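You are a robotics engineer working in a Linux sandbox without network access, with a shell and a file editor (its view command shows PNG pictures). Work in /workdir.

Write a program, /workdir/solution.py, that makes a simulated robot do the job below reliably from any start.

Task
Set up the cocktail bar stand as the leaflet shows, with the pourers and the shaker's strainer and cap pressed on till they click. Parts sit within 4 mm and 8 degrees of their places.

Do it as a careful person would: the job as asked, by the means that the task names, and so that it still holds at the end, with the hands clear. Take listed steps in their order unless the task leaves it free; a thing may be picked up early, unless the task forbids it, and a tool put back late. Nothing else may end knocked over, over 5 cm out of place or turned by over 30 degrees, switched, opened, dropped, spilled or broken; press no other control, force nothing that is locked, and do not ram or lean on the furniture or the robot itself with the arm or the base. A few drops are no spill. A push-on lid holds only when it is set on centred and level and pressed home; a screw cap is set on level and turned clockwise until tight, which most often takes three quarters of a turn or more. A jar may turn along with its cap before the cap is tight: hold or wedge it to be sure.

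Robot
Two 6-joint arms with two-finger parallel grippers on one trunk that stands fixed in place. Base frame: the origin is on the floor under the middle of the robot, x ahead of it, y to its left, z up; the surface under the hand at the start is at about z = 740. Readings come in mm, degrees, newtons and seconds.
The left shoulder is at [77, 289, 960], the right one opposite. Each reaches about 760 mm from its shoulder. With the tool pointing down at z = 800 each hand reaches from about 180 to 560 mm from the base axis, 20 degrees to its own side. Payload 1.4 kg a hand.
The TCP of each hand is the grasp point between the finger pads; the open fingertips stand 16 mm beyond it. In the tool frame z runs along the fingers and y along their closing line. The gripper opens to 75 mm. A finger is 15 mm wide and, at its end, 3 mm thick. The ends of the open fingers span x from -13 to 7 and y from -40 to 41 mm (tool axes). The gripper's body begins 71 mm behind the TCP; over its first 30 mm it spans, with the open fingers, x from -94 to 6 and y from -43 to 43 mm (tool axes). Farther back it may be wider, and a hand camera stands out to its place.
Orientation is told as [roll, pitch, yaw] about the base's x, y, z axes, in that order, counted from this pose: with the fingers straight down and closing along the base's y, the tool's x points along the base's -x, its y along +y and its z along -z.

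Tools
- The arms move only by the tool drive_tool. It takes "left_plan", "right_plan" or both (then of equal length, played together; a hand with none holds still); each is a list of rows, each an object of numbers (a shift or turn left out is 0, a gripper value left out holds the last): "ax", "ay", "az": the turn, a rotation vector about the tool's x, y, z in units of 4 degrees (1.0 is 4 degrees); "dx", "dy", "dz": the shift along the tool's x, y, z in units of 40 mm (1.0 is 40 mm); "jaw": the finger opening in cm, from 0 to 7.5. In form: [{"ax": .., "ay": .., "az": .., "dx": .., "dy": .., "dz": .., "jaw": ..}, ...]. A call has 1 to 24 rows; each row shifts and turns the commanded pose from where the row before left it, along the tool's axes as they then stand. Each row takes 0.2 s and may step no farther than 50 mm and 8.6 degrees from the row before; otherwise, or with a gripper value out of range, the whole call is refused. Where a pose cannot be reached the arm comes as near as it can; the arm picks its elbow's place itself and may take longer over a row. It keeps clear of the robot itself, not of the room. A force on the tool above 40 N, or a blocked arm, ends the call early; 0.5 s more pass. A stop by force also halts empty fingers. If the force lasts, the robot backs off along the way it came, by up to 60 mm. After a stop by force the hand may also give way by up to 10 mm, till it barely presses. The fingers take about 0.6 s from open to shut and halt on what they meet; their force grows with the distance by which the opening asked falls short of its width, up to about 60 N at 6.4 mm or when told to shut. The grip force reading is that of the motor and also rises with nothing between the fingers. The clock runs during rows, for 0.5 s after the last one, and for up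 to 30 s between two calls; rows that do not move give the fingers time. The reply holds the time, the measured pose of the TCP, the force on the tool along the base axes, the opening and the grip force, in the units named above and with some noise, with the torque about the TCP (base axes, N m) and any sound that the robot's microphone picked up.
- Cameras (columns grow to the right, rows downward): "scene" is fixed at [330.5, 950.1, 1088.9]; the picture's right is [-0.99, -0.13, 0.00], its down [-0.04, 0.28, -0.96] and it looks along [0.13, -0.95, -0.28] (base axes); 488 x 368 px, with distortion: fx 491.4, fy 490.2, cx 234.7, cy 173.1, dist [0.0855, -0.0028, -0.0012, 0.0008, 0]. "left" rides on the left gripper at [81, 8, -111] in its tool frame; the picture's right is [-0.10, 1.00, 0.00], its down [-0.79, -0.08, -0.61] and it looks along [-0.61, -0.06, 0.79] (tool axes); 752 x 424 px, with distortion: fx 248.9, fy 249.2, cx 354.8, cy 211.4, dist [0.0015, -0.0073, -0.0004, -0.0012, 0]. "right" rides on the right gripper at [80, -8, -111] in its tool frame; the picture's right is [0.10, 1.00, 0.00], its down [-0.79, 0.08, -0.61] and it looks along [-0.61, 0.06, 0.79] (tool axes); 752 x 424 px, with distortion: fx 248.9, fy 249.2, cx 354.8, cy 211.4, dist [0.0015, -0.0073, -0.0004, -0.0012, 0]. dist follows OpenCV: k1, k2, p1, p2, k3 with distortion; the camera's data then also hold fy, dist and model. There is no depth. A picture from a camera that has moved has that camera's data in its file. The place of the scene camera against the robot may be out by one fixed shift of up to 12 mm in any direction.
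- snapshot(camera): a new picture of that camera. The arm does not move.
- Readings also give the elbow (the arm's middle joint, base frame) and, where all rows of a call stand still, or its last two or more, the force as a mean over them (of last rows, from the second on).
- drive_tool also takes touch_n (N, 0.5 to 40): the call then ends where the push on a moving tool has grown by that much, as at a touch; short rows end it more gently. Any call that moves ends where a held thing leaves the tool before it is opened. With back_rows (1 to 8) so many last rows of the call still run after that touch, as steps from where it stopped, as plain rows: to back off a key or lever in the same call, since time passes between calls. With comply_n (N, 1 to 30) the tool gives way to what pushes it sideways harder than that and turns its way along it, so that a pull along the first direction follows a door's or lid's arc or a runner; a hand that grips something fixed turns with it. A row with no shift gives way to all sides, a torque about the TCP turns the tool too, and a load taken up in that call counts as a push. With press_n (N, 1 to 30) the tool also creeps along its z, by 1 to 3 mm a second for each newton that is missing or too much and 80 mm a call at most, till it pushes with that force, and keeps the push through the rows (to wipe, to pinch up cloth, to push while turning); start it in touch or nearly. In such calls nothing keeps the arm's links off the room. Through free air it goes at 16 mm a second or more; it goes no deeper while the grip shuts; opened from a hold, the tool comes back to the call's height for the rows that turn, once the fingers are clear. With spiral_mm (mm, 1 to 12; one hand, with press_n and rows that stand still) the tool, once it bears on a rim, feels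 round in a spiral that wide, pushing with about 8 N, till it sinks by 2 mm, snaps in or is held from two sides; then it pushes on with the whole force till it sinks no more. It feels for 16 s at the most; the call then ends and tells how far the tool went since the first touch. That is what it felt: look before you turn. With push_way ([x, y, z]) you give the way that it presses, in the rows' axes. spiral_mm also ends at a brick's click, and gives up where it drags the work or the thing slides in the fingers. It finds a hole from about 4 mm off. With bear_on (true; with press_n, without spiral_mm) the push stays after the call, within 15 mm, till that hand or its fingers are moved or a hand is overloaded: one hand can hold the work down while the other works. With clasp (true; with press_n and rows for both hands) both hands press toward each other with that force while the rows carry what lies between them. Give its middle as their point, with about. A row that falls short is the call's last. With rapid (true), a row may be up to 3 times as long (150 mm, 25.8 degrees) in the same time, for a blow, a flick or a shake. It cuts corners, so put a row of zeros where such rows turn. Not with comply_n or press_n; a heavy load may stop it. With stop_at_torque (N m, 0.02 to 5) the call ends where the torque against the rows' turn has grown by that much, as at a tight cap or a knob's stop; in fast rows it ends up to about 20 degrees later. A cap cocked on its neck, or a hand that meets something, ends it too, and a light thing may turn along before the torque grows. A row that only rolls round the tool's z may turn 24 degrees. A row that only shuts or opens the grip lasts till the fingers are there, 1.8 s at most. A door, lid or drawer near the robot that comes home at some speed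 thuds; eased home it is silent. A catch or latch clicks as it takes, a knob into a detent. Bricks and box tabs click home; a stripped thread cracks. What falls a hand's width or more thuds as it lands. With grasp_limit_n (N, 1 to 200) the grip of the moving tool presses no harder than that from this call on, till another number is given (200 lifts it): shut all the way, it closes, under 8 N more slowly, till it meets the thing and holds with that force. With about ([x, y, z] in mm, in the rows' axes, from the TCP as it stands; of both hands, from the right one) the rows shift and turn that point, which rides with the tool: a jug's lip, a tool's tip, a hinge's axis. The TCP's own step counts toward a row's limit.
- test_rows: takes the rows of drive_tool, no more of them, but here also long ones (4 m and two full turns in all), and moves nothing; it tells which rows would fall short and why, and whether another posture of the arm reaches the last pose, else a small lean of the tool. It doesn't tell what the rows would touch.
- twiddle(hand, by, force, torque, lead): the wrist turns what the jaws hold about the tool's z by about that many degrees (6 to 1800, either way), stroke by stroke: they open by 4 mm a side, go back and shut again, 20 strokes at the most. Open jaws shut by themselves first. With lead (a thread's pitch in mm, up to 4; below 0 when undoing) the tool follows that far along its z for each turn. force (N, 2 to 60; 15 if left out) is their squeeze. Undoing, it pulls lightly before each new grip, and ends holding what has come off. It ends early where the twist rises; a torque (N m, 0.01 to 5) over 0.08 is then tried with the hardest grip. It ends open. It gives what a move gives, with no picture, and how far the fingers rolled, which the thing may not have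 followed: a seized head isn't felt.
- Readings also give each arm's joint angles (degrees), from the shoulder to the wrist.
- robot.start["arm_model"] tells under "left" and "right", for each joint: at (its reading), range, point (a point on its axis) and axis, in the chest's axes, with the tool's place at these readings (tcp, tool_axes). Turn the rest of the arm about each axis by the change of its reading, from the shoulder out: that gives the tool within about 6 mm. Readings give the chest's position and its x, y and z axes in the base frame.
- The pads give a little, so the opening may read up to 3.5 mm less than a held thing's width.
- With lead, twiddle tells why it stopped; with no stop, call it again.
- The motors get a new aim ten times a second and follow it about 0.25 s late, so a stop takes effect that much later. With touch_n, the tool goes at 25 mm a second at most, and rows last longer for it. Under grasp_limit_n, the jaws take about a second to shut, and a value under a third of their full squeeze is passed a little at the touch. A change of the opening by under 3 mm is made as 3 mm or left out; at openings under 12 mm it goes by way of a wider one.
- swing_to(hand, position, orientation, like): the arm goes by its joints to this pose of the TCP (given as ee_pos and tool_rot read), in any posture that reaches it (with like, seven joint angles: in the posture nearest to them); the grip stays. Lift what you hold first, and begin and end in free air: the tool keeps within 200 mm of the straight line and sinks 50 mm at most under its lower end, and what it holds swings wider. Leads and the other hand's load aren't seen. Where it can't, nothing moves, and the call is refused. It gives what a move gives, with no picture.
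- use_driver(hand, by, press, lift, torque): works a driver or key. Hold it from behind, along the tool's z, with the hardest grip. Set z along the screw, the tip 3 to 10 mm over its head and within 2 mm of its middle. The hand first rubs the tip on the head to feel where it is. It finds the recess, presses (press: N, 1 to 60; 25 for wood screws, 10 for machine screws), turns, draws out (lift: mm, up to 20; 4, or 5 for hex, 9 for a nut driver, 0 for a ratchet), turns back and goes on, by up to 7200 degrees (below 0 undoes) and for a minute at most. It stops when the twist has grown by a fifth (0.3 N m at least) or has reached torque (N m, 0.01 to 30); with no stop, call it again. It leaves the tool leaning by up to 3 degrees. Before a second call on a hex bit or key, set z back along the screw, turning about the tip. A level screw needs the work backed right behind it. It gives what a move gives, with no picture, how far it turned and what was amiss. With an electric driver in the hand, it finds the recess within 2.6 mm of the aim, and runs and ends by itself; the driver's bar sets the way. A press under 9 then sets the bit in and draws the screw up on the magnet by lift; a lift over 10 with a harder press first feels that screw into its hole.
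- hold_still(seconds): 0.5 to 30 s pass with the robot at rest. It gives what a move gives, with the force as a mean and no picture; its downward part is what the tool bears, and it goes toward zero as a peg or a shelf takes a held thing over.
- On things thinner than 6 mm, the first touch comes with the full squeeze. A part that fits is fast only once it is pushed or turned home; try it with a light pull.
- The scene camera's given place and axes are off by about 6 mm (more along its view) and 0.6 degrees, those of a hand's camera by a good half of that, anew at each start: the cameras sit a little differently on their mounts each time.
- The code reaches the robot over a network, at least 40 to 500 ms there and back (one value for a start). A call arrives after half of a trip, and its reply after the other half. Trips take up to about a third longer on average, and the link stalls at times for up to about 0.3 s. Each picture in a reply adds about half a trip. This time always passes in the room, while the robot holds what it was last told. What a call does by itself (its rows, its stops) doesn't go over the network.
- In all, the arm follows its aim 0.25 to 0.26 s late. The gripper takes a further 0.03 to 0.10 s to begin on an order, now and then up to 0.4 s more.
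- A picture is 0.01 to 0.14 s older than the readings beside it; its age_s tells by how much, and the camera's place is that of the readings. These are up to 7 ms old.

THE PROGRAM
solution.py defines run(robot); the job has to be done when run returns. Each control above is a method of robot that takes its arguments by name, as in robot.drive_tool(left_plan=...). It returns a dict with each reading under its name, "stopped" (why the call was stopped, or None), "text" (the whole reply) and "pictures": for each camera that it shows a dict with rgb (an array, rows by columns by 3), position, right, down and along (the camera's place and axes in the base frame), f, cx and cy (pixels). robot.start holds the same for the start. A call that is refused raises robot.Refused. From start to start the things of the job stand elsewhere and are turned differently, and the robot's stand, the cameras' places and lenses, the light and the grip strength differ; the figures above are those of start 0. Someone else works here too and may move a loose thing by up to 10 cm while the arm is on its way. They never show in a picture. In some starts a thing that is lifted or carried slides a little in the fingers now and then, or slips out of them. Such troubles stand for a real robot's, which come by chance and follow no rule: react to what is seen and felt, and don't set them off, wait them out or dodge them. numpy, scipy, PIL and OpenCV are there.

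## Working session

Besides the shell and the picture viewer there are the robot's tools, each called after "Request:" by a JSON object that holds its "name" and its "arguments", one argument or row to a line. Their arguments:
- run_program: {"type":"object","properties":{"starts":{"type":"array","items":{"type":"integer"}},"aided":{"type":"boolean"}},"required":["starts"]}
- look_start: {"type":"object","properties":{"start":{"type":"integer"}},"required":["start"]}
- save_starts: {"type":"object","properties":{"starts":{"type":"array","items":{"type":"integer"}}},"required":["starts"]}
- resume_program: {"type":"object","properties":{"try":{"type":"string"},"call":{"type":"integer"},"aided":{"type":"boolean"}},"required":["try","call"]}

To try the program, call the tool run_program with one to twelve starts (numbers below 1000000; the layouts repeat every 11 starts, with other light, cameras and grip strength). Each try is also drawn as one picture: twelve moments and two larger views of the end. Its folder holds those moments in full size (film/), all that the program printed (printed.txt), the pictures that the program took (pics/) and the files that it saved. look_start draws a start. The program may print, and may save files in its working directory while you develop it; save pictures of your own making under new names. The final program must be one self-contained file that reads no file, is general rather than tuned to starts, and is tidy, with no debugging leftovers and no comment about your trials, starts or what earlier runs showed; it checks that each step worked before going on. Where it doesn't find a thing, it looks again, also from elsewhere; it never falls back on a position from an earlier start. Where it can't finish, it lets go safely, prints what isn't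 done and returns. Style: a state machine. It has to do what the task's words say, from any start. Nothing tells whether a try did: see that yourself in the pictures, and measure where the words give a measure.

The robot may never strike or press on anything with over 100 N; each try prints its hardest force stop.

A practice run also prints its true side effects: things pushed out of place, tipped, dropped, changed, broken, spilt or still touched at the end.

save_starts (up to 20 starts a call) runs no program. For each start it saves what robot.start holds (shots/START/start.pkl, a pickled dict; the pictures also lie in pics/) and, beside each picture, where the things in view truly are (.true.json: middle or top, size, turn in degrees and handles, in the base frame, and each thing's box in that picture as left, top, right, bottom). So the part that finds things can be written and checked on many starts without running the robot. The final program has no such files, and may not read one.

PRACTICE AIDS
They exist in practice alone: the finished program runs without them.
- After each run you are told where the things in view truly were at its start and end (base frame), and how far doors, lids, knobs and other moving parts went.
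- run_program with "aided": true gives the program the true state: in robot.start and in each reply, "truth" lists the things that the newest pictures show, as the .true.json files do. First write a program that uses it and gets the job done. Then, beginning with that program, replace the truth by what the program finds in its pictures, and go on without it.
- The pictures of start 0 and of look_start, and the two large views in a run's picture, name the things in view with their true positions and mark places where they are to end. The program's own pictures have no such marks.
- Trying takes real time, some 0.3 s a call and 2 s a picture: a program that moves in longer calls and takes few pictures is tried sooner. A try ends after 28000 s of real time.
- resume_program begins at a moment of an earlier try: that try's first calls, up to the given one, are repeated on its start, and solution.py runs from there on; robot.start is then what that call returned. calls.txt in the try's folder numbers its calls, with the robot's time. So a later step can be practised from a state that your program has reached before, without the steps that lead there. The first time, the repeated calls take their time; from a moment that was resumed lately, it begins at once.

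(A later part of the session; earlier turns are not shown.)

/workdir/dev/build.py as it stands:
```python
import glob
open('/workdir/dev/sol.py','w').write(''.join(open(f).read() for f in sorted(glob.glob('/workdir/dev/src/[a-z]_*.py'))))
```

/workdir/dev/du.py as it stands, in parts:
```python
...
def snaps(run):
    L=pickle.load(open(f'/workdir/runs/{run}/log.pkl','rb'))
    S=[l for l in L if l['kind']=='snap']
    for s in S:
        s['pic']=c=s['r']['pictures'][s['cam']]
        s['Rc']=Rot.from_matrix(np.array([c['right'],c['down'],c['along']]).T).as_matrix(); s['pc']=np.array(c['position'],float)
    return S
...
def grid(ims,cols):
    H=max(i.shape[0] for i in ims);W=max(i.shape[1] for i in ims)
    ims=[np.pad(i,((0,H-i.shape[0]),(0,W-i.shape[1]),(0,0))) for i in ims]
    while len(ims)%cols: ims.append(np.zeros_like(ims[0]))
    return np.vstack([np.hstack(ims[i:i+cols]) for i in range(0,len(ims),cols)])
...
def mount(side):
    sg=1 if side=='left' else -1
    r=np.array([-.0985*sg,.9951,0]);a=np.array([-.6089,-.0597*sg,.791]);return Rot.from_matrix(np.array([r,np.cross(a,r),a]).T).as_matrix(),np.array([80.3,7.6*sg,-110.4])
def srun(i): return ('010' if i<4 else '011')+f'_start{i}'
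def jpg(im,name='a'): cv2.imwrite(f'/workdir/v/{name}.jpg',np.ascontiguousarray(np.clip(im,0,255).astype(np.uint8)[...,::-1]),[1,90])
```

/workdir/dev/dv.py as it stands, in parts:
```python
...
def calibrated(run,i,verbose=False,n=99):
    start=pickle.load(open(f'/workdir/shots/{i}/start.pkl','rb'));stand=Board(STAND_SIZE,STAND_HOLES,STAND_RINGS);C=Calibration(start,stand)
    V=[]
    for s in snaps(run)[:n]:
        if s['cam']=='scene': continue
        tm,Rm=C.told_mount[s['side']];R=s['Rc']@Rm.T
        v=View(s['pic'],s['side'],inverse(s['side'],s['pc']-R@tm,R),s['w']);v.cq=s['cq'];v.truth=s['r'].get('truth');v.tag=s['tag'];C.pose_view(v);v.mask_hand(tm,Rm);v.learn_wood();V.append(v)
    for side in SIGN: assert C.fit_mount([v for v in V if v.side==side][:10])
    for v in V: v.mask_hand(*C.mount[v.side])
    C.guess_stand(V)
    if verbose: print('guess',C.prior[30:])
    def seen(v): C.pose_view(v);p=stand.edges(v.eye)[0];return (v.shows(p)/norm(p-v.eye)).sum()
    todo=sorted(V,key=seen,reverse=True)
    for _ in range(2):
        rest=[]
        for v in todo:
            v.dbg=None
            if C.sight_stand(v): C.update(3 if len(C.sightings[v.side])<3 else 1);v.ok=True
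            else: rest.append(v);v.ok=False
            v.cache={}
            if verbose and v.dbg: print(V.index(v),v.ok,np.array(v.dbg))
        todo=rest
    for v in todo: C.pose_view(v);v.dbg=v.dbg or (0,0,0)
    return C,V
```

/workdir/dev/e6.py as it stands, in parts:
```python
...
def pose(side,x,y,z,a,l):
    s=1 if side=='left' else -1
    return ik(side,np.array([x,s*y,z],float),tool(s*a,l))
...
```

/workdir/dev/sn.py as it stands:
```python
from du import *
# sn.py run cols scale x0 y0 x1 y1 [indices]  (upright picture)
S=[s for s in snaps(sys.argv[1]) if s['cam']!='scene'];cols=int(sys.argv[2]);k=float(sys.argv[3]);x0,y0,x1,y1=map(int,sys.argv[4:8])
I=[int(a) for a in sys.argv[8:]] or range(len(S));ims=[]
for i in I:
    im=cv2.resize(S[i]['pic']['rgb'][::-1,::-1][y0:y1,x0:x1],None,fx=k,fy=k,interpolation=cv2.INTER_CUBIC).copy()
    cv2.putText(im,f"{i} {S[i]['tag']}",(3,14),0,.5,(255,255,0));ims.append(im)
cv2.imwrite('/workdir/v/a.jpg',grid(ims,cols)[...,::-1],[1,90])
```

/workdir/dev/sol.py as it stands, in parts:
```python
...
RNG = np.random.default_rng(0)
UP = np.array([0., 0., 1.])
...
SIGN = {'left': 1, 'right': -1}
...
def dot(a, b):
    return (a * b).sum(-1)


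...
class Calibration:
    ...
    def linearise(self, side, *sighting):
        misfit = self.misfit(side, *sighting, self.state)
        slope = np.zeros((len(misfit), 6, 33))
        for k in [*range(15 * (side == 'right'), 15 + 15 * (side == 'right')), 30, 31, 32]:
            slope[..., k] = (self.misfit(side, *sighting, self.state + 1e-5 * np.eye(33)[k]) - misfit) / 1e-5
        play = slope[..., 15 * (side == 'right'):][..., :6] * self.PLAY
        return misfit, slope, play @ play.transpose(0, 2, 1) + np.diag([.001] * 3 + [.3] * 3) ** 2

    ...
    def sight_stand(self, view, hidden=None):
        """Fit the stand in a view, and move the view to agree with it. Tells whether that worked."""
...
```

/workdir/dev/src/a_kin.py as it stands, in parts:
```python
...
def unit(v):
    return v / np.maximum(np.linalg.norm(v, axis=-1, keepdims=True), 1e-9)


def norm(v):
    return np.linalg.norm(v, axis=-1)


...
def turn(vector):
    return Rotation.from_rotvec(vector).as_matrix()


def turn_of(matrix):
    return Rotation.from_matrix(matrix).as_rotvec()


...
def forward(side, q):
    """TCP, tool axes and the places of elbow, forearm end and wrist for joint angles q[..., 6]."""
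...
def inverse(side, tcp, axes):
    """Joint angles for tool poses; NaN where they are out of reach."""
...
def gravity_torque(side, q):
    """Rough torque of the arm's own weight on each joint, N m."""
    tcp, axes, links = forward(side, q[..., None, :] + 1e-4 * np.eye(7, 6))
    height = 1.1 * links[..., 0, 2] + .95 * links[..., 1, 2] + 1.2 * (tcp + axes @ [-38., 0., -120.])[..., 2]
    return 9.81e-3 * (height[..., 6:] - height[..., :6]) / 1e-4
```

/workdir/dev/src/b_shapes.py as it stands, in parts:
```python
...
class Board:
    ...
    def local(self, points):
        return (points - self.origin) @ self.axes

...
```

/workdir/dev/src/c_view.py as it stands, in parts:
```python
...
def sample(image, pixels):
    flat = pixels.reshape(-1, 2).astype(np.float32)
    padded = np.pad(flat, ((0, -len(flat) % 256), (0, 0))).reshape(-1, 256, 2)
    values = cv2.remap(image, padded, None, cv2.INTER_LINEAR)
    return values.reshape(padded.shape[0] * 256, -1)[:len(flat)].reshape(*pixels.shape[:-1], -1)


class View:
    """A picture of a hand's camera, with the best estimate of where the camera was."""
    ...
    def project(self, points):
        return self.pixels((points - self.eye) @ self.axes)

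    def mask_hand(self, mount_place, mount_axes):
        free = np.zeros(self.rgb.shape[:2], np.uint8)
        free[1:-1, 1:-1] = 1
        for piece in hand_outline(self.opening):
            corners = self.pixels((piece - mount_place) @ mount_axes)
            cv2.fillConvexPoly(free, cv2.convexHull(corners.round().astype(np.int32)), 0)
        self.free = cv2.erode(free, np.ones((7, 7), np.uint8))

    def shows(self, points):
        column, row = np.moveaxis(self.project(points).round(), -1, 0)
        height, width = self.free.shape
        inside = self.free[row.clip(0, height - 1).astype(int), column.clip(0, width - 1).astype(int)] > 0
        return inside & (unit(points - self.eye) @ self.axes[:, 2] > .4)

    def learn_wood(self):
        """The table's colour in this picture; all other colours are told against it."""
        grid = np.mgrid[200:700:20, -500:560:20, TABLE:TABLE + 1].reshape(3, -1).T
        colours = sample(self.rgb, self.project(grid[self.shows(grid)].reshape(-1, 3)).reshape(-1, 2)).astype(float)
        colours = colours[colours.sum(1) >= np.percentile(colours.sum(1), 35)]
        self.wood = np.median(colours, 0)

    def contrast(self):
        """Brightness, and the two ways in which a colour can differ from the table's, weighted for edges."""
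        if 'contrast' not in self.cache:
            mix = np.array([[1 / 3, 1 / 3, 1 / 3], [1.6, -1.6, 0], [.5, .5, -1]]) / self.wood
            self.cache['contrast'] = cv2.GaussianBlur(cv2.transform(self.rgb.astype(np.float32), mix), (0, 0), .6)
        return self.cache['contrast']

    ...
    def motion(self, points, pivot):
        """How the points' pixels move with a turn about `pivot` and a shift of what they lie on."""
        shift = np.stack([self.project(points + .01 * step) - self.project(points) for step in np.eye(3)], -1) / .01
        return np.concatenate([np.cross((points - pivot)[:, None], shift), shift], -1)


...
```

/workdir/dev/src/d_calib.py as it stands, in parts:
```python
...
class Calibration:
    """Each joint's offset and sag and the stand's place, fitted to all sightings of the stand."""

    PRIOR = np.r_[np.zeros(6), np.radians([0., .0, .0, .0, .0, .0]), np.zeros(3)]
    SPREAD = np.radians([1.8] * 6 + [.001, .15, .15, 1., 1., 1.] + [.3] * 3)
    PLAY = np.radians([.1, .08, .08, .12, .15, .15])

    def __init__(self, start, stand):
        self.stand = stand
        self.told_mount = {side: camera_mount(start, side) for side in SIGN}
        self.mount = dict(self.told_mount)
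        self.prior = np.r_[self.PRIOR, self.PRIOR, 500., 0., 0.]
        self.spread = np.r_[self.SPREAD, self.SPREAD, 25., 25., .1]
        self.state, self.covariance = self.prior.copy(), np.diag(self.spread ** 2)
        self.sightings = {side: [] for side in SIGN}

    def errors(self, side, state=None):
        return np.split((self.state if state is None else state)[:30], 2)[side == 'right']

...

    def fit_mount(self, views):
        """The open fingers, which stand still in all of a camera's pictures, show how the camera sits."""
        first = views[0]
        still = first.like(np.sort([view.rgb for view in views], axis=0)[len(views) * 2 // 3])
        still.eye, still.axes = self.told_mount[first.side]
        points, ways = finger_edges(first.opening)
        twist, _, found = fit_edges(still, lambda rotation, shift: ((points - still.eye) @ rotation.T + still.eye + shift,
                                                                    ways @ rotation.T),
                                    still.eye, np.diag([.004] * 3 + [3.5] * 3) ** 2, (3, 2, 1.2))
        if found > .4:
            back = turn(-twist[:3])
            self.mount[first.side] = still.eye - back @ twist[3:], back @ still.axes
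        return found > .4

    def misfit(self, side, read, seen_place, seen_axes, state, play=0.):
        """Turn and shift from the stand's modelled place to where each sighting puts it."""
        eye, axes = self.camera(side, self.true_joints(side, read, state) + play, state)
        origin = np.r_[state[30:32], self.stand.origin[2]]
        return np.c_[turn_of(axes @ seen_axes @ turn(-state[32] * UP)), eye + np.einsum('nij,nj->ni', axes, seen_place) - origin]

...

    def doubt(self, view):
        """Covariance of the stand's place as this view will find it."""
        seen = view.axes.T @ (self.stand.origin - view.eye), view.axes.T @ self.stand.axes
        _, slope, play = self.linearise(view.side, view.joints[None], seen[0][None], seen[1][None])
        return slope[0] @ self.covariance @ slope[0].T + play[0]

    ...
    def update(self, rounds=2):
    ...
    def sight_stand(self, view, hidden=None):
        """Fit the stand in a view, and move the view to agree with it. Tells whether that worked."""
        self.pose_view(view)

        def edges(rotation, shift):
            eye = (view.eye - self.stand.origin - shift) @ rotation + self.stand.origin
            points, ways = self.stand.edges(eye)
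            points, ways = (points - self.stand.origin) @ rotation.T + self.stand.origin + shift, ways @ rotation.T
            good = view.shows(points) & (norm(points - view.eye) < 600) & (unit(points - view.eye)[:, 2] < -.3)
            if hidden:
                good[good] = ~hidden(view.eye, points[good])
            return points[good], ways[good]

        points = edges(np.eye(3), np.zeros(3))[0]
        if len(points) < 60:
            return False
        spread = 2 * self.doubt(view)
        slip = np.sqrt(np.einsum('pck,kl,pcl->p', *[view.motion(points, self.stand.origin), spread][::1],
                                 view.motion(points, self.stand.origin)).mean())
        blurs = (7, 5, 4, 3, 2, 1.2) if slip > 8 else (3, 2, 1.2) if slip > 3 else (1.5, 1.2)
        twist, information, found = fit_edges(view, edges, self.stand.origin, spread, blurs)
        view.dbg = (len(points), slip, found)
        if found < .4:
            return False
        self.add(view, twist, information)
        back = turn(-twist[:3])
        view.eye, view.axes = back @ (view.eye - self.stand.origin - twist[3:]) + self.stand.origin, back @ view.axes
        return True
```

```bash
cd /workdir/dev; cat > pool.py <<'E'
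from dv import *
from scipy.optimize import least_squares
from scipy.sparse import lil_matrix
D=pickle.load(open('cal.pkl','rb'));B=[]
for i,(C,V) in enumerate(D):
    for si,side in enumerate(SIGN):
        q,sp,sa,I=map(np.array,zip(*C.sightings[side]))
        lag=np.array([[v[2]-v[1] for v in V if np.allclose(v[1],x)][0] for x in q])
        m,sl,pl=C.linearise(side,q,sp,sa);W=np.linalg.solve(np.eye(6)+I@pl,I);W=(W+W.transpose(0,2,1))/2
        B.append((i,si,side,q,sp,sa,np.linalg.cholesky(W+1e-9*np.eye(6)).transpose(0,2,1),lag,gravity_torque(side,q),C.mount[side]))
names=['sag','back','lag','mount','z scale']
pri=np.array([[.001,.3,.3,2,2,2],[.001,.001,.001,.5,.5,.5],[1.]*6,[1,1,1,3,3,3],[5,.02,1e-3,1e-3,1e-3,1e-3]])
own=np.tile(np.r_[[2]*6,[.3]*3,[2]*6,[.3]*3,100,100,5],11)
def res(x,use,raw=False):
    g=x[:30].reshape(5,6)*use[:,None];o=[];R=[]
    for i,si,side,q,sp,sa,L,lag,tau,(mp,ma) in B:
        y=x[30+21*i:][:21];e=y[9*si:][:9]
        t,A,_=forward(side,q+np.radians(e[:6]+g[0]*tau+g[1]*np.tanh(tau/.1))+g[2]*lag)
        eye=t+A@(mp+g[3,3:]*[1,SIGN[side],1]);ax=A@ma@turn(np.radians(e[6:]+g[3,:3]*[1,SIGN[side],SIGN[side]]))
        st=D[i][0].state[30:]+y[18:]*[1,1,np.pi/180]
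        m=np.c_[turn_of(ax@sa@turn(-st[2]*UP)),eye+np.einsum('nij,nj->ni',ax,sp*(1+g[4,1]))-[st[0],st[1],770+g[4,0]]]
        o.append(np.einsum('nij,nj->ni',L,m).ravel());R.append(m)
    if raw: return np.vstack(R),np.concatenate(o)
    return np.r_[np.concatenate(o),x[:30]/pri.ravel(),x[30:]/own]
n=sum(len(b[3]) for b in B)*6;S=lil_matrix((n+261,261));S[:n,:30]=1;k=0
for b in B: S[k:k+6*len(b[3]),30+21*b[0]:51+21*b[0]]=1;k+=6*len(b[3])
for j in range(261): S[n+j,j]=1
from scipy.optimize._numdiff import approx_derivative,group_columns
for use in([1,0,0,0,0],[1,0,1,0,0],[1,1,1,0,0],[1,0,1,1,0],[1,0,1,0,1],[1,1,1,1,1]):
    use=np.array(use);x=np.zeros(261)
    for it in range(5):
        r=res(x,use);J=approx_derivative(lambda x:res(x,use),x,method='2-point',abs_step=1e-4,sparsity=S).toarray();w=np.r_[1/np.sqrt(1+r[:n]**2/4),np.ones(261)]
        H=J.T@(J*w[:,None]);x-=np.linalg.solve(H,J.T@(w*r))
    m,o=res(x,use,True);print(use,'chi',np.sqrt((o**2).mean()).round(3),'med',1.48*np.median(np.abs(m),0)*[57,57,57,1,1,1]);sd=np.sqrt(np.diag(np.linalg.inv(H)))
    for k in range(5):
        if use[k]: print('   ',names[k],x[6*k:6*k+6].round(3).tolist(),'+-',sd[6*k:6*k+6])
    y=x[30:].reshape(11,21);e=np.vstack([y[:,:9],y[:,9:18]]);print('    own',e.mean(0),e.std(0))
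E
python3 pool.py
```

```text
[1 0 0 0 0] chi 0.919 med [0.14 0.23 0.17 1.06 1.27 0.84]
    sag [-0.0, 0.035, 0.024, 0.535, 0.046, 0.221] +- [0.   0.01 0.05 0.07 0.29 1.99]
    own [-0.37 -0.73  0.82 -0.24 -0.14  0.98 -0.54  0.05 -0.04] [1.02 0.26 0.52 1.5  1.43 2.26 0.13 0.22 0.13]
[1 0 1 0 0] chi 0.842 med [0.14 0.22 0.11 1.05 0.96 0.8 ]
    sag [-0.0, 0.045, 0.057, 0.432, -0.07, 0.038] +- [0.   0.01 0.05 0.07 0.33 1.99]
    lag [-0.328, -0.065, -0.058, -0.139, -0.048, -0.092] +- [0.04 0.02 0.02 0.02 0.03 0.03]
    own [-0.35 -0.72  0.52 -0.17 -0.14  0.96 -0.56  0.05 -0.02] [1.04 0.22 0.46 1.5  1.43 2.25 0.12 0.2  0.14]
[1 1 1 0 0] chi 0.834 med [0.14 0.21 0.11 1.15 1.05 0.88]
    sag [0.0, 0.046, 0.078, 0.585, -1.566, 0.067] +- [0.   0.01 0.06 0.09 1.5  1.99]
    back [0.0, -0.0, 0.0, -0.093, 0.191, 0.042] +- [0.   0.   0.   0.04 0.18 0.49]
    lag [-0.329, -0.083, -0.097, -0.147, -0.047, -0.093] +- [0.04 0.02 0.03 0.02 0.03 0.03]
    own [-0.35 -0.74  0.4  -0.17 -0.14  0.96 -0.56  0.05 -0.02] [1.04 0.21 0.46 1.5  1.43 2.25 0.12 0.21 0.14]
[1 0 1 1 0] chi 0.714 med [0.18 0.16 0.09 0.81 0.86 0.68]
    sag [-0.0, 0.042, -0.104, 0.605, 0.598, -0.053] +- [0.   0.01 0.06 0.08 0.35 1.99]
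    lag [-0.506, -0.119, -0.073, -0.098, -0.038, -0.089] +- [0.04 0.02 0.02 0.02 0.03 0.03]
    mount [-0.771, 0.288, -0.123, 2.473, 0.048, -0.085] +- [0.07 0.24 0.3  0.22 0.84 0.51]
    own [-0.37 -0.52  1.19  0.02 -0.12  0.96 -0.    0.03 -0.02] [1.03 0.21 0.45 1.5  1.43 2.25 0.12 0.12 0.14]
[1 0 1 0 1] chi 0.781 med [0.14 0.21 0.11 0.96 0.95 0.71]
    sag [-0.0, 0.037, -0.155, 0.498, 0.675, -0.028] +- [0.   0.01 0.06 0.07 0.35 1.99]
    lag [-0.4, -0.047, -0.04, -0.128, -0.033, -0.081] +- [0.04 0.02 0.03 0.02 0.03 0.03]
    z scale [9.647, -0.004, 0.0, 0.0, 0.0, 0.0] +- [1.21 0.   0.   0.   0.   0.  ]
    own [-0.33 -0.81  0.01  1.67 -0.15  0.98 -0.59  0.05 -0.01] [1.05 0.2  0.46 1.49 1.43 2.29 0.13 0.14 0.17]
[1 1 1 1 1] chi 0.688 med [0.17 0.16 0.1  0.77 0.88 0.67]
    sag [0.0, 0.035, -0.203, 0.676, -0.906, 0.011] +- [0.   0.01 0.06 0.11 1.51 1.99]
    back [0.0, -0.0, 0.0, -0.083, 0.192, 0.007] +- [0.   0.   0.   0.04 0.19 0.49]
    lag [-0.498, -0.094, -0.062, -0.105, -0.027, -0.08] +- [0.04 0.02 0.03 0.02 0.03 0.03]
    mount [-0.747, 0.294, -0.13, 2.205, -0.136, -0.964] +- [0.07 0.24 0.3  0.24 0.85 0.57]
    z scale [6.142, -0.001, 0.0, 0.0, 0.0, 0.0] +- [1.41 0.   0.   0.   0.   0.  ]
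    own [-0.37 -0.54  0.68  1.14 -0.13  0.96 -0.    0.03 -0.01] [1.03 0.22 0.47 1.49 1.43 2.25 0.12 0.12 0.14]
```

```bash
cd /workdir/dev; python3 - <<'E'
s=open('src/d_calib.py').read()
s=s.replace("""    PRIOR = np.r_[np.zeros(6), np.radians([0., .0, .0, .0, .0, .0]), np.zeros(3)]
    SPREAD = np.radians([1.8] * 6 + [.001, .15, .15, 1., 1., 1.] + [.3] * 3)
    PLAY = np.radians([.1, .08, .08, .12, .15, .15])
""","""    # Per arm, in degrees: six joint offsets, then the hand's twist about the TCP.
    PRIOR = np.radians([0, -.55, .65, 0, 0, 0, 0, -.75, 0])
    SPREAD = np.radians([1.5, .7, 1., 2., 2., 2.5, .25, .25, .25])
    SAG = np.radians([0, .04, 0, .55, .3, 0])
    WIND_UP = np.array([.5, .1, .07, .1, .04, .09])
    PLAY = np.radians([.08, .06, .06, .1, .12, .12])
""")
s=s.replace('"""Each joint\'s offset and sag and the stand\'s place, fitted to all sightings of the stand."""','"""Each joint\'s offset and the stand\'s place, fitted to all sightings of the stand."""')
a=s.index("    def errors(");b=s.index("    def fit_mount")
s=s[:a]+'''    def flexed(self, side, read, lag=0.):
        """The read angles with what gravity and the motors' pull (command less reading) add to them."""
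        return read + self.SAG * gravity_torque(side, read) - np.clip(self.WIND_UP * lag, -.004, .004)

    def tool(self, side, flexed, state=None):
        errors = (self.state if state is None else state)[9 * (side == 'right'):]
        tcp, axes, _ = forward(side, flexed + errors[:6])
        return tcp, axes @ turn(errors[6:9])

    def joints_for(self, side, tcp, axes):
        """The readings at which the tool truly has this pose."""
        errors = self.state[9 * (side == 'right'):]
        flexed = inverse(side, tcp, axes @ turn(-errors[6:9])) - errors[:6]
        return 2 * flexed - self.flexed(side, flexed)

    def camera(self, side, flexed, state=None):
        tcp, axes = self.tool(side, flexed, state)
        return tcp + axes @ self.mount[side][0], axes @ self.mount[side][1]

    def pose_view(self, view):
        view.eye, view.axes = self.camera(view.side, view.joints)

'''+s[b:]
a=s.index("    def misfit(");b=s.index("    def doubt")
s=s[:a]+'''    def misfit(self, side, joints, seen_place, seen_axes, state):
        """Turn and shift from the stand's modelled place to where each sighting puts it."""
        eye, axes = self.camera(side, joints, state)
        place = eye + np.einsum('nij,nj->ni', axes, seen_place)
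        return np.c_[turn_of(axes @ seen_axes @ turn(-state[20] * UP)), place - [*state[18:20], self.stand.origin[2]]]

    def linearise(self, side, *sighting):
        first = 9 * (side == 'right')
        misfit = self.misfit(side, *sighting, self.state)
        slope = np.zeros((len(misfit), 6, 21))
        for k in (*range(first, first + 9), 18, 19, 20):
            slope[..., k] = (self.misfit(side, *sighting, self.state + 1e-5 * np.eye(21)[k]) - misfit) / 1e-5
        play = slope[..., first:first + 6] * self.PLAY
        return misfit, slope, play @ play.transpose(0, 2, 1) + np.diag([.001] * 3 + [.3] * 3) ** 2

'''+s[b:]
s=s.replace("[30:]","[18:]").replace("25., 25., .1]","30., 30., .08]")
s=s.replace("""        slip = np.sqrt(np.einsum('pck,kl,pcl->p', *[view.motion(points, self.stand.origin), spread][::1],
                                 view.motion(points, self.stand.origin)).mean())
""","""        motion = view.motion(points, self.stand.origin)
        slip = np.sqrt(((motion @ spread) * motion).sum() / len(points))
""")
open('src/d_calib.py','w').write(s)
s=open('dv.py').read()
s=s.replace("v=View(s['pic'],s['side'],inverse(s['side'],s['pc']-R@tm,R),s['w']);v.cq=s['cq'];v.truth=s['r'].get('truth');v.tag=s['tag'];C.pose_view(v);v.mask_hand(tm,Rm);v.learn_wood();V.append(v)","V.append(mkview(C,s))")
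s=s.replace("C.prior[30:]","C.prior[18:]")
s+='''
def mkview(C,s):
    tm,Rm=C.told_mount[s['side']];R=s['Rc']@Rm.T;q=inverse(s['side'],s['pc']-R@tm,R)
    v=View(s['pic'],s['side'],C.flexed(s['side'],q,0 if s['cq'] is None else s['cq']-q),s['w']);v.truth=s['r'].get('truth');v.tag=s['tag'];C.pose_view(v);v.mask_hand(*C.mount[v.side])
    try: v.learn_wood()
    except Exception: v.wood=np.array([150.,110,75])
    return v
def rect(v,foot,axis,R,H,k=5,h0=-5):
    side=unit(np.cross(axis,v.eye-foot));h,r=np.mgrid[H:h0:-1/k,-R:R:1/k]
    im=cv2.remap(v.rgb,v.project(foot+h[...,None]*axis+r[...,None]*side).astype(np.float32),None,cv2.INTER_CUBIC)
    for a in range(0,int(H),10):
        y=int((H-a)*k);im[y,:8]=255;im[y,-8:]=255;cv2.putText(im,str(a),(9,y+4),0,.35,(255,255,0))
    for a in range(-int(R//5)*5,int(R),5): im[-6-6*(a%10==0):,int((R+a)*k)]=255
    return im
'''
open('dv.py','w').write(s)
E
cat > t.py <<'E'
from dv import *
out=[]
for i in range(11):
    C,V=calibrated(srun(i),i);C.update(3)
    E=[]
    for side in SIGN:
        *sg,I=map(np.array,zip(*C.sightings[side]));m,sl,pl=C.linearise(side,*sg);W=np.linalg.solve(np.eye(6)+I@pl,I)
        E+=[len(m),np.sqrt(np.einsum('ni,nij,nj->n',m,W,m).mean()/6),*np.sqrt(np.median(m[:,3:]**2,0))]
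    print(i,C.state[18:20].round(1),np.degrees(C.state[20]).round(1),np.array(E))
    for v in V: v.cache={}
    pickle.dump((C,V),open(f'/tmp/cal{i}.pkl','wb'))
C,_=pickle.load(open('/tmp/cal4.pkl','rb'))
V=[mkview(C,s) if s['cam']!='scene' else None for s in snaps('008_start4')]
ims=[rect(V[k],np.array([*c,740.]),UP,38,115,3.4) for k,c in((29,(405,371)),(31,(405,371)),(45,(325,481)),(49,(536,354)),(54,(204,-236)),(71,(600,-115)),(36,(460,-291)),(33,(462,-247)),(33,(519,-205)),(36,(514,-272)))]
jpg(grid(ims,5))
E
python3 t.py
```

```text
0 [449.5  45.4] -0.7 [9.   0.88 1.22 0.42 0.52 7.   1.21 1.46 0.75 1.24]
1 [441.9 -14.9] -2.3 [8.   0.84 1.07 0.8  0.36 9.   0.82 0.9  0.74 0.3 ]
2 [504.1 -57.1] -1.2 [6.   1.   0.58 0.85 0.95 9.   0.89 0.63 0.73 0.45]
3 [458.8  -5.8] -0.7 [9.   0.96 0.46 1.03 0.41 9.   0.76 0.53 0.53 0.43]
4 [448.5 145.7] -0.6 [10.    0.73  0.38  0.62  0.39  5.    0.71  0.24  0.88  0.65]
5 [493.8 140.1] -0.7 [10.    1.24  0.49  1.08  0.76  6.    0.64  1.6   0.59  0.59]
6 [499.7  54.9] 0.3 [9.   0.76 0.69 0.8  0.42 8.   0.58 0.34 0.81 0.36]
7 [498.   56.7] 0.9 [9.   0.69 0.79 0.68 0.27 8.   0.48 0.57 0.48 0.59]
8 [496.7  97. ] -0.0 [9.   0.53 0.21 0.45 0.34 7.   0.61 0.6  0.61 0.35]
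9 [497.4 105.3] 0.6 [9.   1.15 0.73 1.03 0.62 6.   0.46 0.83 0.35 0.3 ]
10 [548.4  99.8] -0.0 [9.   0.97 0.62 0.62 0.57 7.   0.58 0.37 0.6  0.57]
```

View /workdir/v/a.jpg

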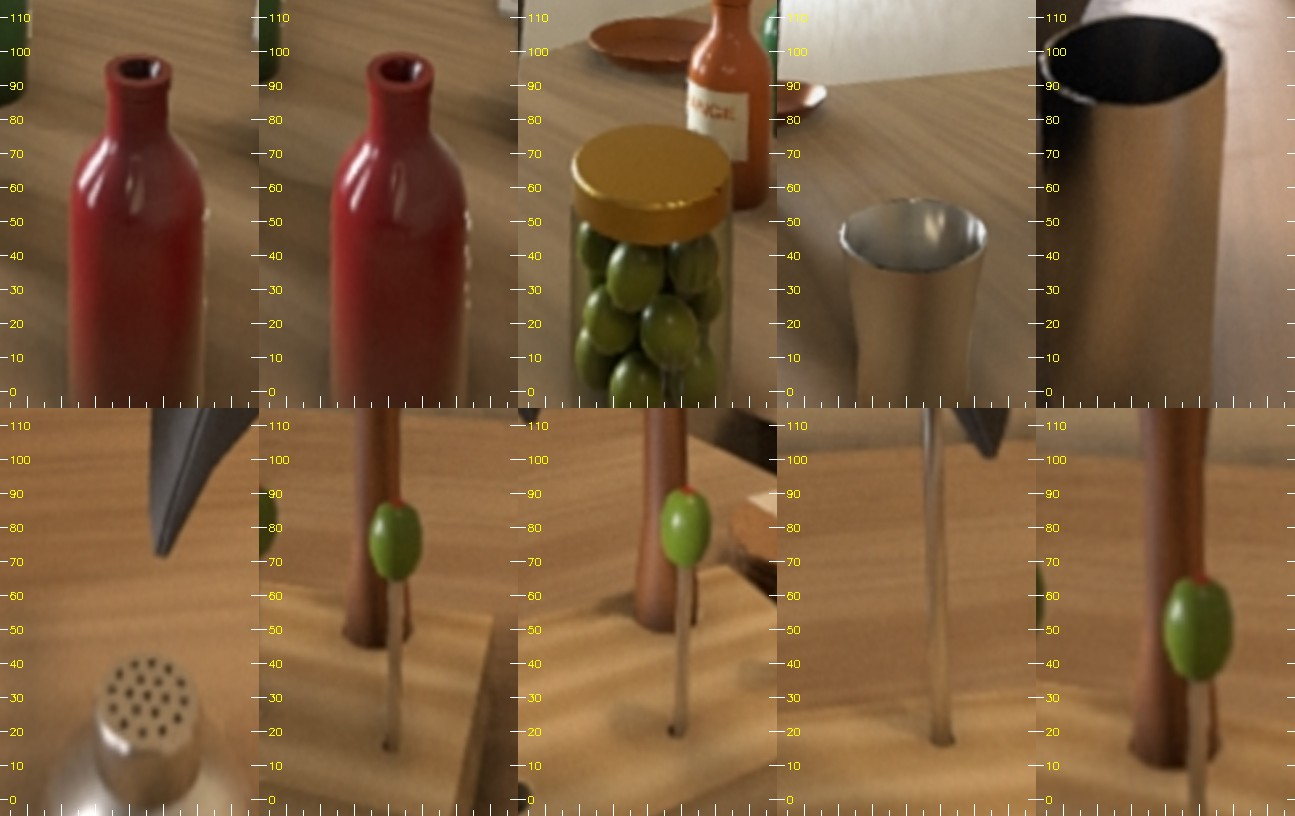

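```bash
cd /workdir/dev; cat > t.py <<'E'
from dv import *
R={0:[],1:[],2:[],3:[]}
hs=np.arange(24,42,.25);acc=np.zeros((3,len(hs)))
for i in range(11):
    C,V=pickle.load(open(f'/tmp/cal{i}.pkl','rb'));st=C.stand
    for v in V:
        if not v.ok: continue
        v.dbg=None;C.sight_stand(v)
        e=st.local(v.eye)
        for j,(k,sg) in enumerate(((0,-1),(1,1),(1,-1))):
            if sg*e[k]<st.half[k]+120: continue
            way=np.eye(3)[1-k];line=sg*st.half[k]*np.eye(3)[k]+np.arange(5-st.half[1-k],st.half[1-k],4)[:,None]*way
            P=st.origin+(line-hs[:,None,None]*UP)@st.axes.T;g=v.shows(P).all(0)
            if g.sum()<20: continue
            L=np.log(sample(v.contrast(),v.project(P[:,g]))[...,0].mean(1));acc[j]+=np.gradient(L)
        v.cache={}
print(hs[acc.argmax(1)]);print(acc[:,::4])
E
python3 t.py; python3 sn.py 008_start4 3 0.62 0 0 752 424 68 69 70 71 72 75
```

```text
[29.5  31.75 29.75]
[[-0.29 -0.08  0.36  0.92  1.49  1.82  1.84  1.61  1.26  0.9   0.61  0.39  0.26  0.18  0.13  0.11  0.11  0.1 ]
 [-0.05 -0.05 -0.04 -0.01  0.04  0.09  0.16  0.21  0.22  0.21  0.18  0.15  0.14  0.14  0.14  0.15  0.16  0.16]
 [-0.09  0.03  0.29  0.65  1.14  1.59  1.7   1.45  1.03  0.66  0.39  0.25  0.19  0.16  0.15  0.15  0.14  0.14]]
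```

View /workdir/v/a.jpg

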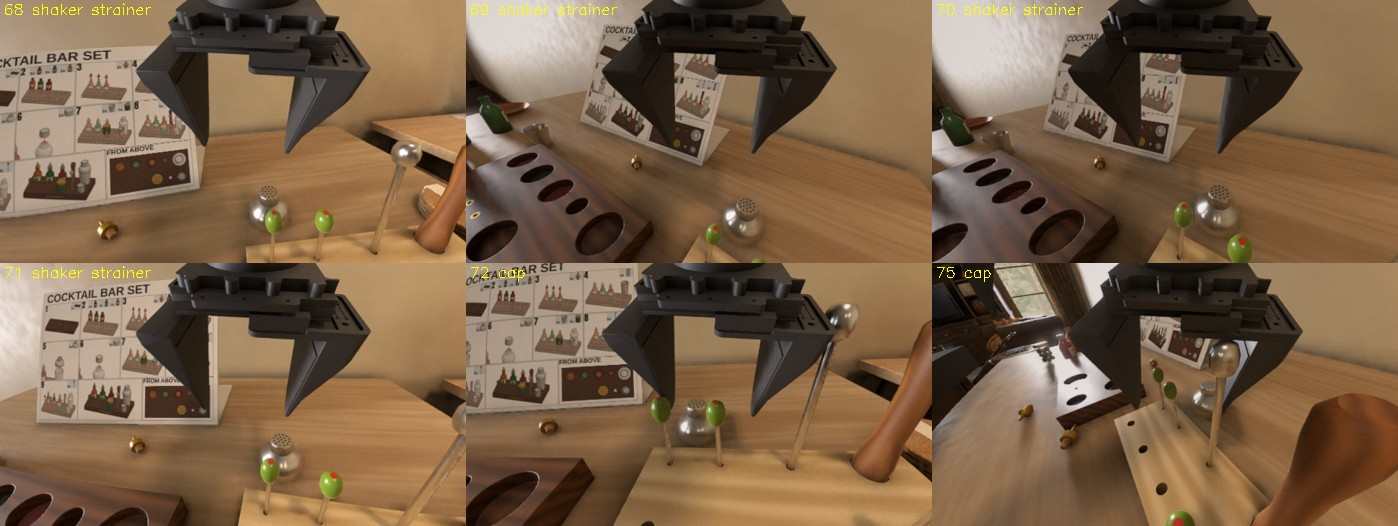

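```bash
cd /workdir/dev; cat >> src/b_shapes.py <<'E'


def arc(height, radius, half_length, half_width, first, last):
    """Profile points (height, radius) on an ellipse, by angle from its bottom."""
    angles = np.radians(np.linspace(first, last, int(abs(last - first) / 7.5) + 1))
    return list(zip(height - half_length * np.cos(angles), radius + half_width * np.sin(angles)))


class Shape:
    """A turned part: its profile as (height, radius) from the foot up, and the circles that show on it."""

    def __init__(self, profile, rings=()):
        self.profile, self.rings = np.array(profile, float), rings
        self.length, self.radius = self.profile.max(0)
        steps = np.diff(self.profile, axis=0)
        counts = np.ceil(norm(steps) / 2).astype(int)
        self.samples = np.vstack([start + step * (np.arange(n)[:, None] + .5) / n
                                  for start, step, n in zip(self.profile, steps, counts)])
        self.slopes = np.repeat(unit(steps), counts, axis=0)

    def radius_at(self, height):
        return np.interp(height, *self.profile.T)


class Body:
    """A shape with its foot at `foot`, standing along `axis`."""

    def __init__(self, shape, foot, axis=UP):
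        self.shape, self.foot, self.axis = shape, np.array(foot, float), np.array(axis, float)

    def at(self, height):
        return self.foot + np.asarray(height, float)[..., None] * self.axis

    @property
    def middle(self):
        return self.at(self.shape.length / 2)

    def moved(self, rotation, shift, pivot):
        return Body(self.shape, rotation @ (self.foot - pivot) + pivot + shift, rotation @ self.axis)

    def distance(self, points):
        height = (points - self.foot) @ self.axis
        out = norm(points - self.at(height))
        inner = height.clip(0, self.shape.length)
        sideways, endways = out - self.shape.radius_at(inner), np.abs(height - self.shape.length / 2) - self.shape.length / 2
        return np.hypot(sideways.clip(0), endways.clip(0)) + np.maximum(sideways, endways).clip(None, 0)

    def edges(self, eye):
        """Points on the outline seen from `eye` and on the rings, with the edges' directions."""
        level = (eye - self.foot) @ self.axis
        toward = eye - self.at(level)
        away, toward = norm(toward), unit(toward)
        side = np.cross(self.axis, toward)
        (height, radius), (rise, flare) = self.shape.samples.T, self.shape.slopes.T
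        cos = (radius - flare / np.maximum(rise, 1e-6) * (height - level)) / max(away, 1e-6)
        rim = np.abs(cos) < 1
        points, ways = [], []
        for sign in (1, -1):
            out = cos[rim, None] * toward + sign * np.sqrt(1 - cos[rim, None] ** 2) * side
            points.append(self.at(height[rim]) + radius[rim, None] * out)
            ways.append(unit(np.cross(rise[rim, None] * out - flare[rim, None] * self.axis, points[-1] - eye)))
        for height, radius in self.shape.rings:
            angle = np.linspace(0, 2 * np.pi, int(8 + 2.5 * radius), endpoint=False)[:, None]
            out = np.cos(angle) * toward + np.sin(angle) * side
            points.append(self.at(height) + radius * out)
            ways.append(np.cross(self.axis, out))
        points, ways = np.vstack(points), np.vstack(ways)
        seen = ~hidden_by([self], eye, points, -.25)
        return points[seen], ways[seen]


def hidden_by(solids, eye, points, margin=.7):
    """Which of the points lie behind one of the solids."""
    hidden = np.zeros(len(points), bool)
    way = unit(eye - points)
    for solid in solids:
        if isinstance(solid, Board):
            middle, reach, limit = solid.origin, norm(solid.half) + 10, -1.
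        else:
            middle, reach, limit = solid.middle, np.hypot(solid.shape.length / 2, solid.shape.radius) + 1, margin
        nearest = dot(middle - points, way)
        near = ~hidden & (nearest > -reach) & (norm(points + nearest[:, None] * way - middle) < reach)
        if near.any():
            first = np.maximum(nearest[near] - reach, 0)[:, None]
            steps = first + (nearest[near, None] + reach - first) * np.linspace(.1, 1, 40) ** 1.5
            hidden[near] = solid.distance(points[near, None] + steps[..., None] * way[near, None]).min(1) < limit
    return hidden


BOTTLE = Shape([(0, 20), *arc(54, 0, 22, 20, 90, 150), (75, 8.9), (78, 8.7), (88, 8.7), (89, 9.5), (94, 9.5), (95, 8.8)],
               [(0, 20), (95, 5.8), (94.3, 9.4)])
JAR = Shape([(0, 24), (54, 24), (56, 23), (67, 23), (68, 22)], [(0, 24), (56, 23), (67.5, 22.7)])
JIGGER = Shape([(0, 16), (18, 16.3), (50, 21)], [(0, 16), (50, 20.7)])
TIN = Shape([(0, 24), (100, 27.3)], [(0, 24), (100, 27)])
STRAINER = Shape([(0, 30.5), *arc(10, 10, 20, 20.5, 90, 165), (31, 14), (45, 14)], [(0, 30.5), (45, 14)])
CAP = Shape([(0, 18), (22, 17), (24, 15)], [(0, 18), (23.3, 16.3)])
POURER = Shape([(0, 5), (12, 5.7), (12.1, 10), (23, 10), (28, 2.5), (45, 2)], [(0, 5), (12, 5.7), (12.1, 10), (23, 10), (45, 2)])
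MUDDLER = Shape([(0, 12), (25, 12), (50, 8), (80, 7), (125, 10), *arc(134, 0, 8, 10.3, 90, 180)], [(0, 12)])
STIRRER = Shape([(0, 2.7), (132, 2.7), *arc(140.5, 0, 8.5, 8.5, 22.5, 180)], [(0, 2.7)])
PICK = Shape([(0, 1.8), (69.5, 1.8), *arc(80, 0, 10.5, 7, 15, 180)], [(0, 1.8)])
E
cat >> dv.py <<'E'
def truths(V,i):
    T={}
    L=[t for v in V for t in (v.truth or [])]
    import glob,json
    for t in L: T[(t['name'],round(t['centre'][0]/15),round(t['centre'][1]/15))]=t
    out=[]
    for t in T.values():
        if not any(o['name']==t['name'] and np.hypot(*(np.array(o['centre'])-t['centre'])[:2])<8 for o in out): out.append(t)
    return out
def kind(n): return n.split()[0] if 'bottle' in n else n.split()[-1]
E
cat > t.py <<'E'
from dv import *
H=dict(orange=(30,66),green=(30,66),red=(30,66),jar=(25,66),jigger=(20,48),tin=(40,98),strainer=(18,44),cap=(10,23),pourer=(10,),muddler=(60,130),stirrer=(144,),pick=(84,))
A={}
for i in range(11):
    C,V=pickle.load(open(f'/tmp/cal{i}.pkl','rb'));T=truths(V,i);print(i,len(T),[t['centre'] for t in T if 'cap' in t['name']],end='; ')
    for v in V:
        c=v.contrast()
        for t in T:
            k=kind(t['name'])
            for h in H[k]:
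                p=np.array([[*t['centre'][:2],740.+h]])
                if v.shows(p)[0] and norm(p-v.eye)[0]<450:
                    f=sample(c,v.project(p))[0];A.setdefault((k,h),[]).append([np.log(f[0]+.02),f[1]/(f[0]+.1),f[2]/(f[0]+.1)])
        p=np.c_[RNG.uniform(200,650,20),RNG.uniform(-450,500,20),np.full(20,740.)];p=p[v.shows(p)&(norm(p-v.eye)<450)&(C.stand.distance(p)>20)]
        if len(p): f=sample(c,v.project(p));A.setdefault(('table',0),[]).extend(np.c_[np.log(f[:,0]+.02),f[:,1:]/(f[:,:1]+.1)])
        v.cache={}
print()
for k in sorted(A): print(k,len(A[k]),*np.percentile(A[k],[15,50,85],axis=0).T)
E
python3 t.py
```

```text
0 17 [[399.0, -446.0, 752.0]]; 1 16 []; 2 16 []; 3 17 [[323.0, -399.0, 752.0]]; 4 17 [[319.0, -334.0, 752.0]]; 5 16 []; 6 16 []; 7 16 []; 8 16 []; 9 16 []; 10 17 [[488.0, -348.0, 752.0]]; 
('cap', 10) 16 [-0.05  0.05  0.13] [-0.19 -0.13 -0.09] [-0.28 -0.17 -0.06]
('cap', 23) 16 [-0.06  0.03  0.14] [-0.19 -0.11 -0.07] [-0.29 -0.12 -0.05]
('green', 30) 41 [-0.89 -0.45  0.06] [-1.13 -0.82 -0.33] [-0.16 -0.01  0.19]
('green', 66) 46 [-0.94 -0.46 -0.04] [-1.07 -0.86 -0.56] [-0.25 -0.01  0.1 ]
('jar', 25) 34 [-0.93 -0.46 -0.12] [-0.41  0.01  0.26] [0.24 0.56 0.67]
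('jar', 66) 40 [-0.45 -0.33 -0.12] [0.08 0.22 0.3 ] [0.48 0.64 0.71]
('jigger', 20) 50 [-0.61 -0.37 -0.24] [-0.18 -0.03  0.04] [-0.26 -0.01  0.05]
('jigger', 48) 52 [-0.94 -0.54 -0.19] [-0.19 -0.16 -0.12] [-0.27 -0.21 -0.15]
('muddler', 60) 53 [-0.82 -0.54 -0.05] [0.05 0.44 0.58] [0.07 0.39 0.52]
('muddler', 130) 56 [-0.59 -0.35  0.01] [0.06 0.36 0.53] [0.01 0.25 0.46]
('orange', 30) 43 [-0.64 -0.32 -0.12] [0.63 0.76 0.93] [0.54 0.74 0.81]
('orange', 66) 52 [-0.5  -0.17  0.06] [0.25 0.64 0.82] [0.06 0.48 0.68]
('pick', 84) 236 [-0.54 -0.18  0.07] [-0.52 -0.19  0.05] [0.05 0.23 0.54]
('pourer', 10) 144 [-0.73 -0.43 -0.04] [0.01 0.2  0.36] [0.05 0.48 0.69]
('red', 30) 49 [-0.94 -0.64  0.2 ] [0.06 1.26 1.52] [-0.18  0.3   0.38]
('red', 66) 55 [-0.92 -0.62  0.11] [0.3  1.02 1.4 ] [-0.23  0.2   0.32]
('stirrer', 144) 67 [-0.12  0.03  0.31] [-0.22 -0.09  0.04] [-0.35 -0.09  0.06]
('strainer', 18) 50 [-0.38 -0.21 -0.02] [-0.16 -0.02  0.05] [-0.28 -0.06  0.06]
('strainer', 44) 55 [-0.29 -0.17 -0.02] [-0.2  -0.1  -0.06] [-0.32 -0.15 -0.04]
('table', 0) 656 [-0.31 -0.03  0.1 ] [-0.03  0.    0.06] [-0.05  0.01  0.08]
('tin', 40) 56 [-0.53 -0.25 -0.15] [-0.02  0.05  0.11] [-0.04  0.05  0.11]
('tin', 98) 57 [-1.95 -1.19 -0.59] [-0.27 -0.17 -0.05] [-0.43 -0.24 -0.12]
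```

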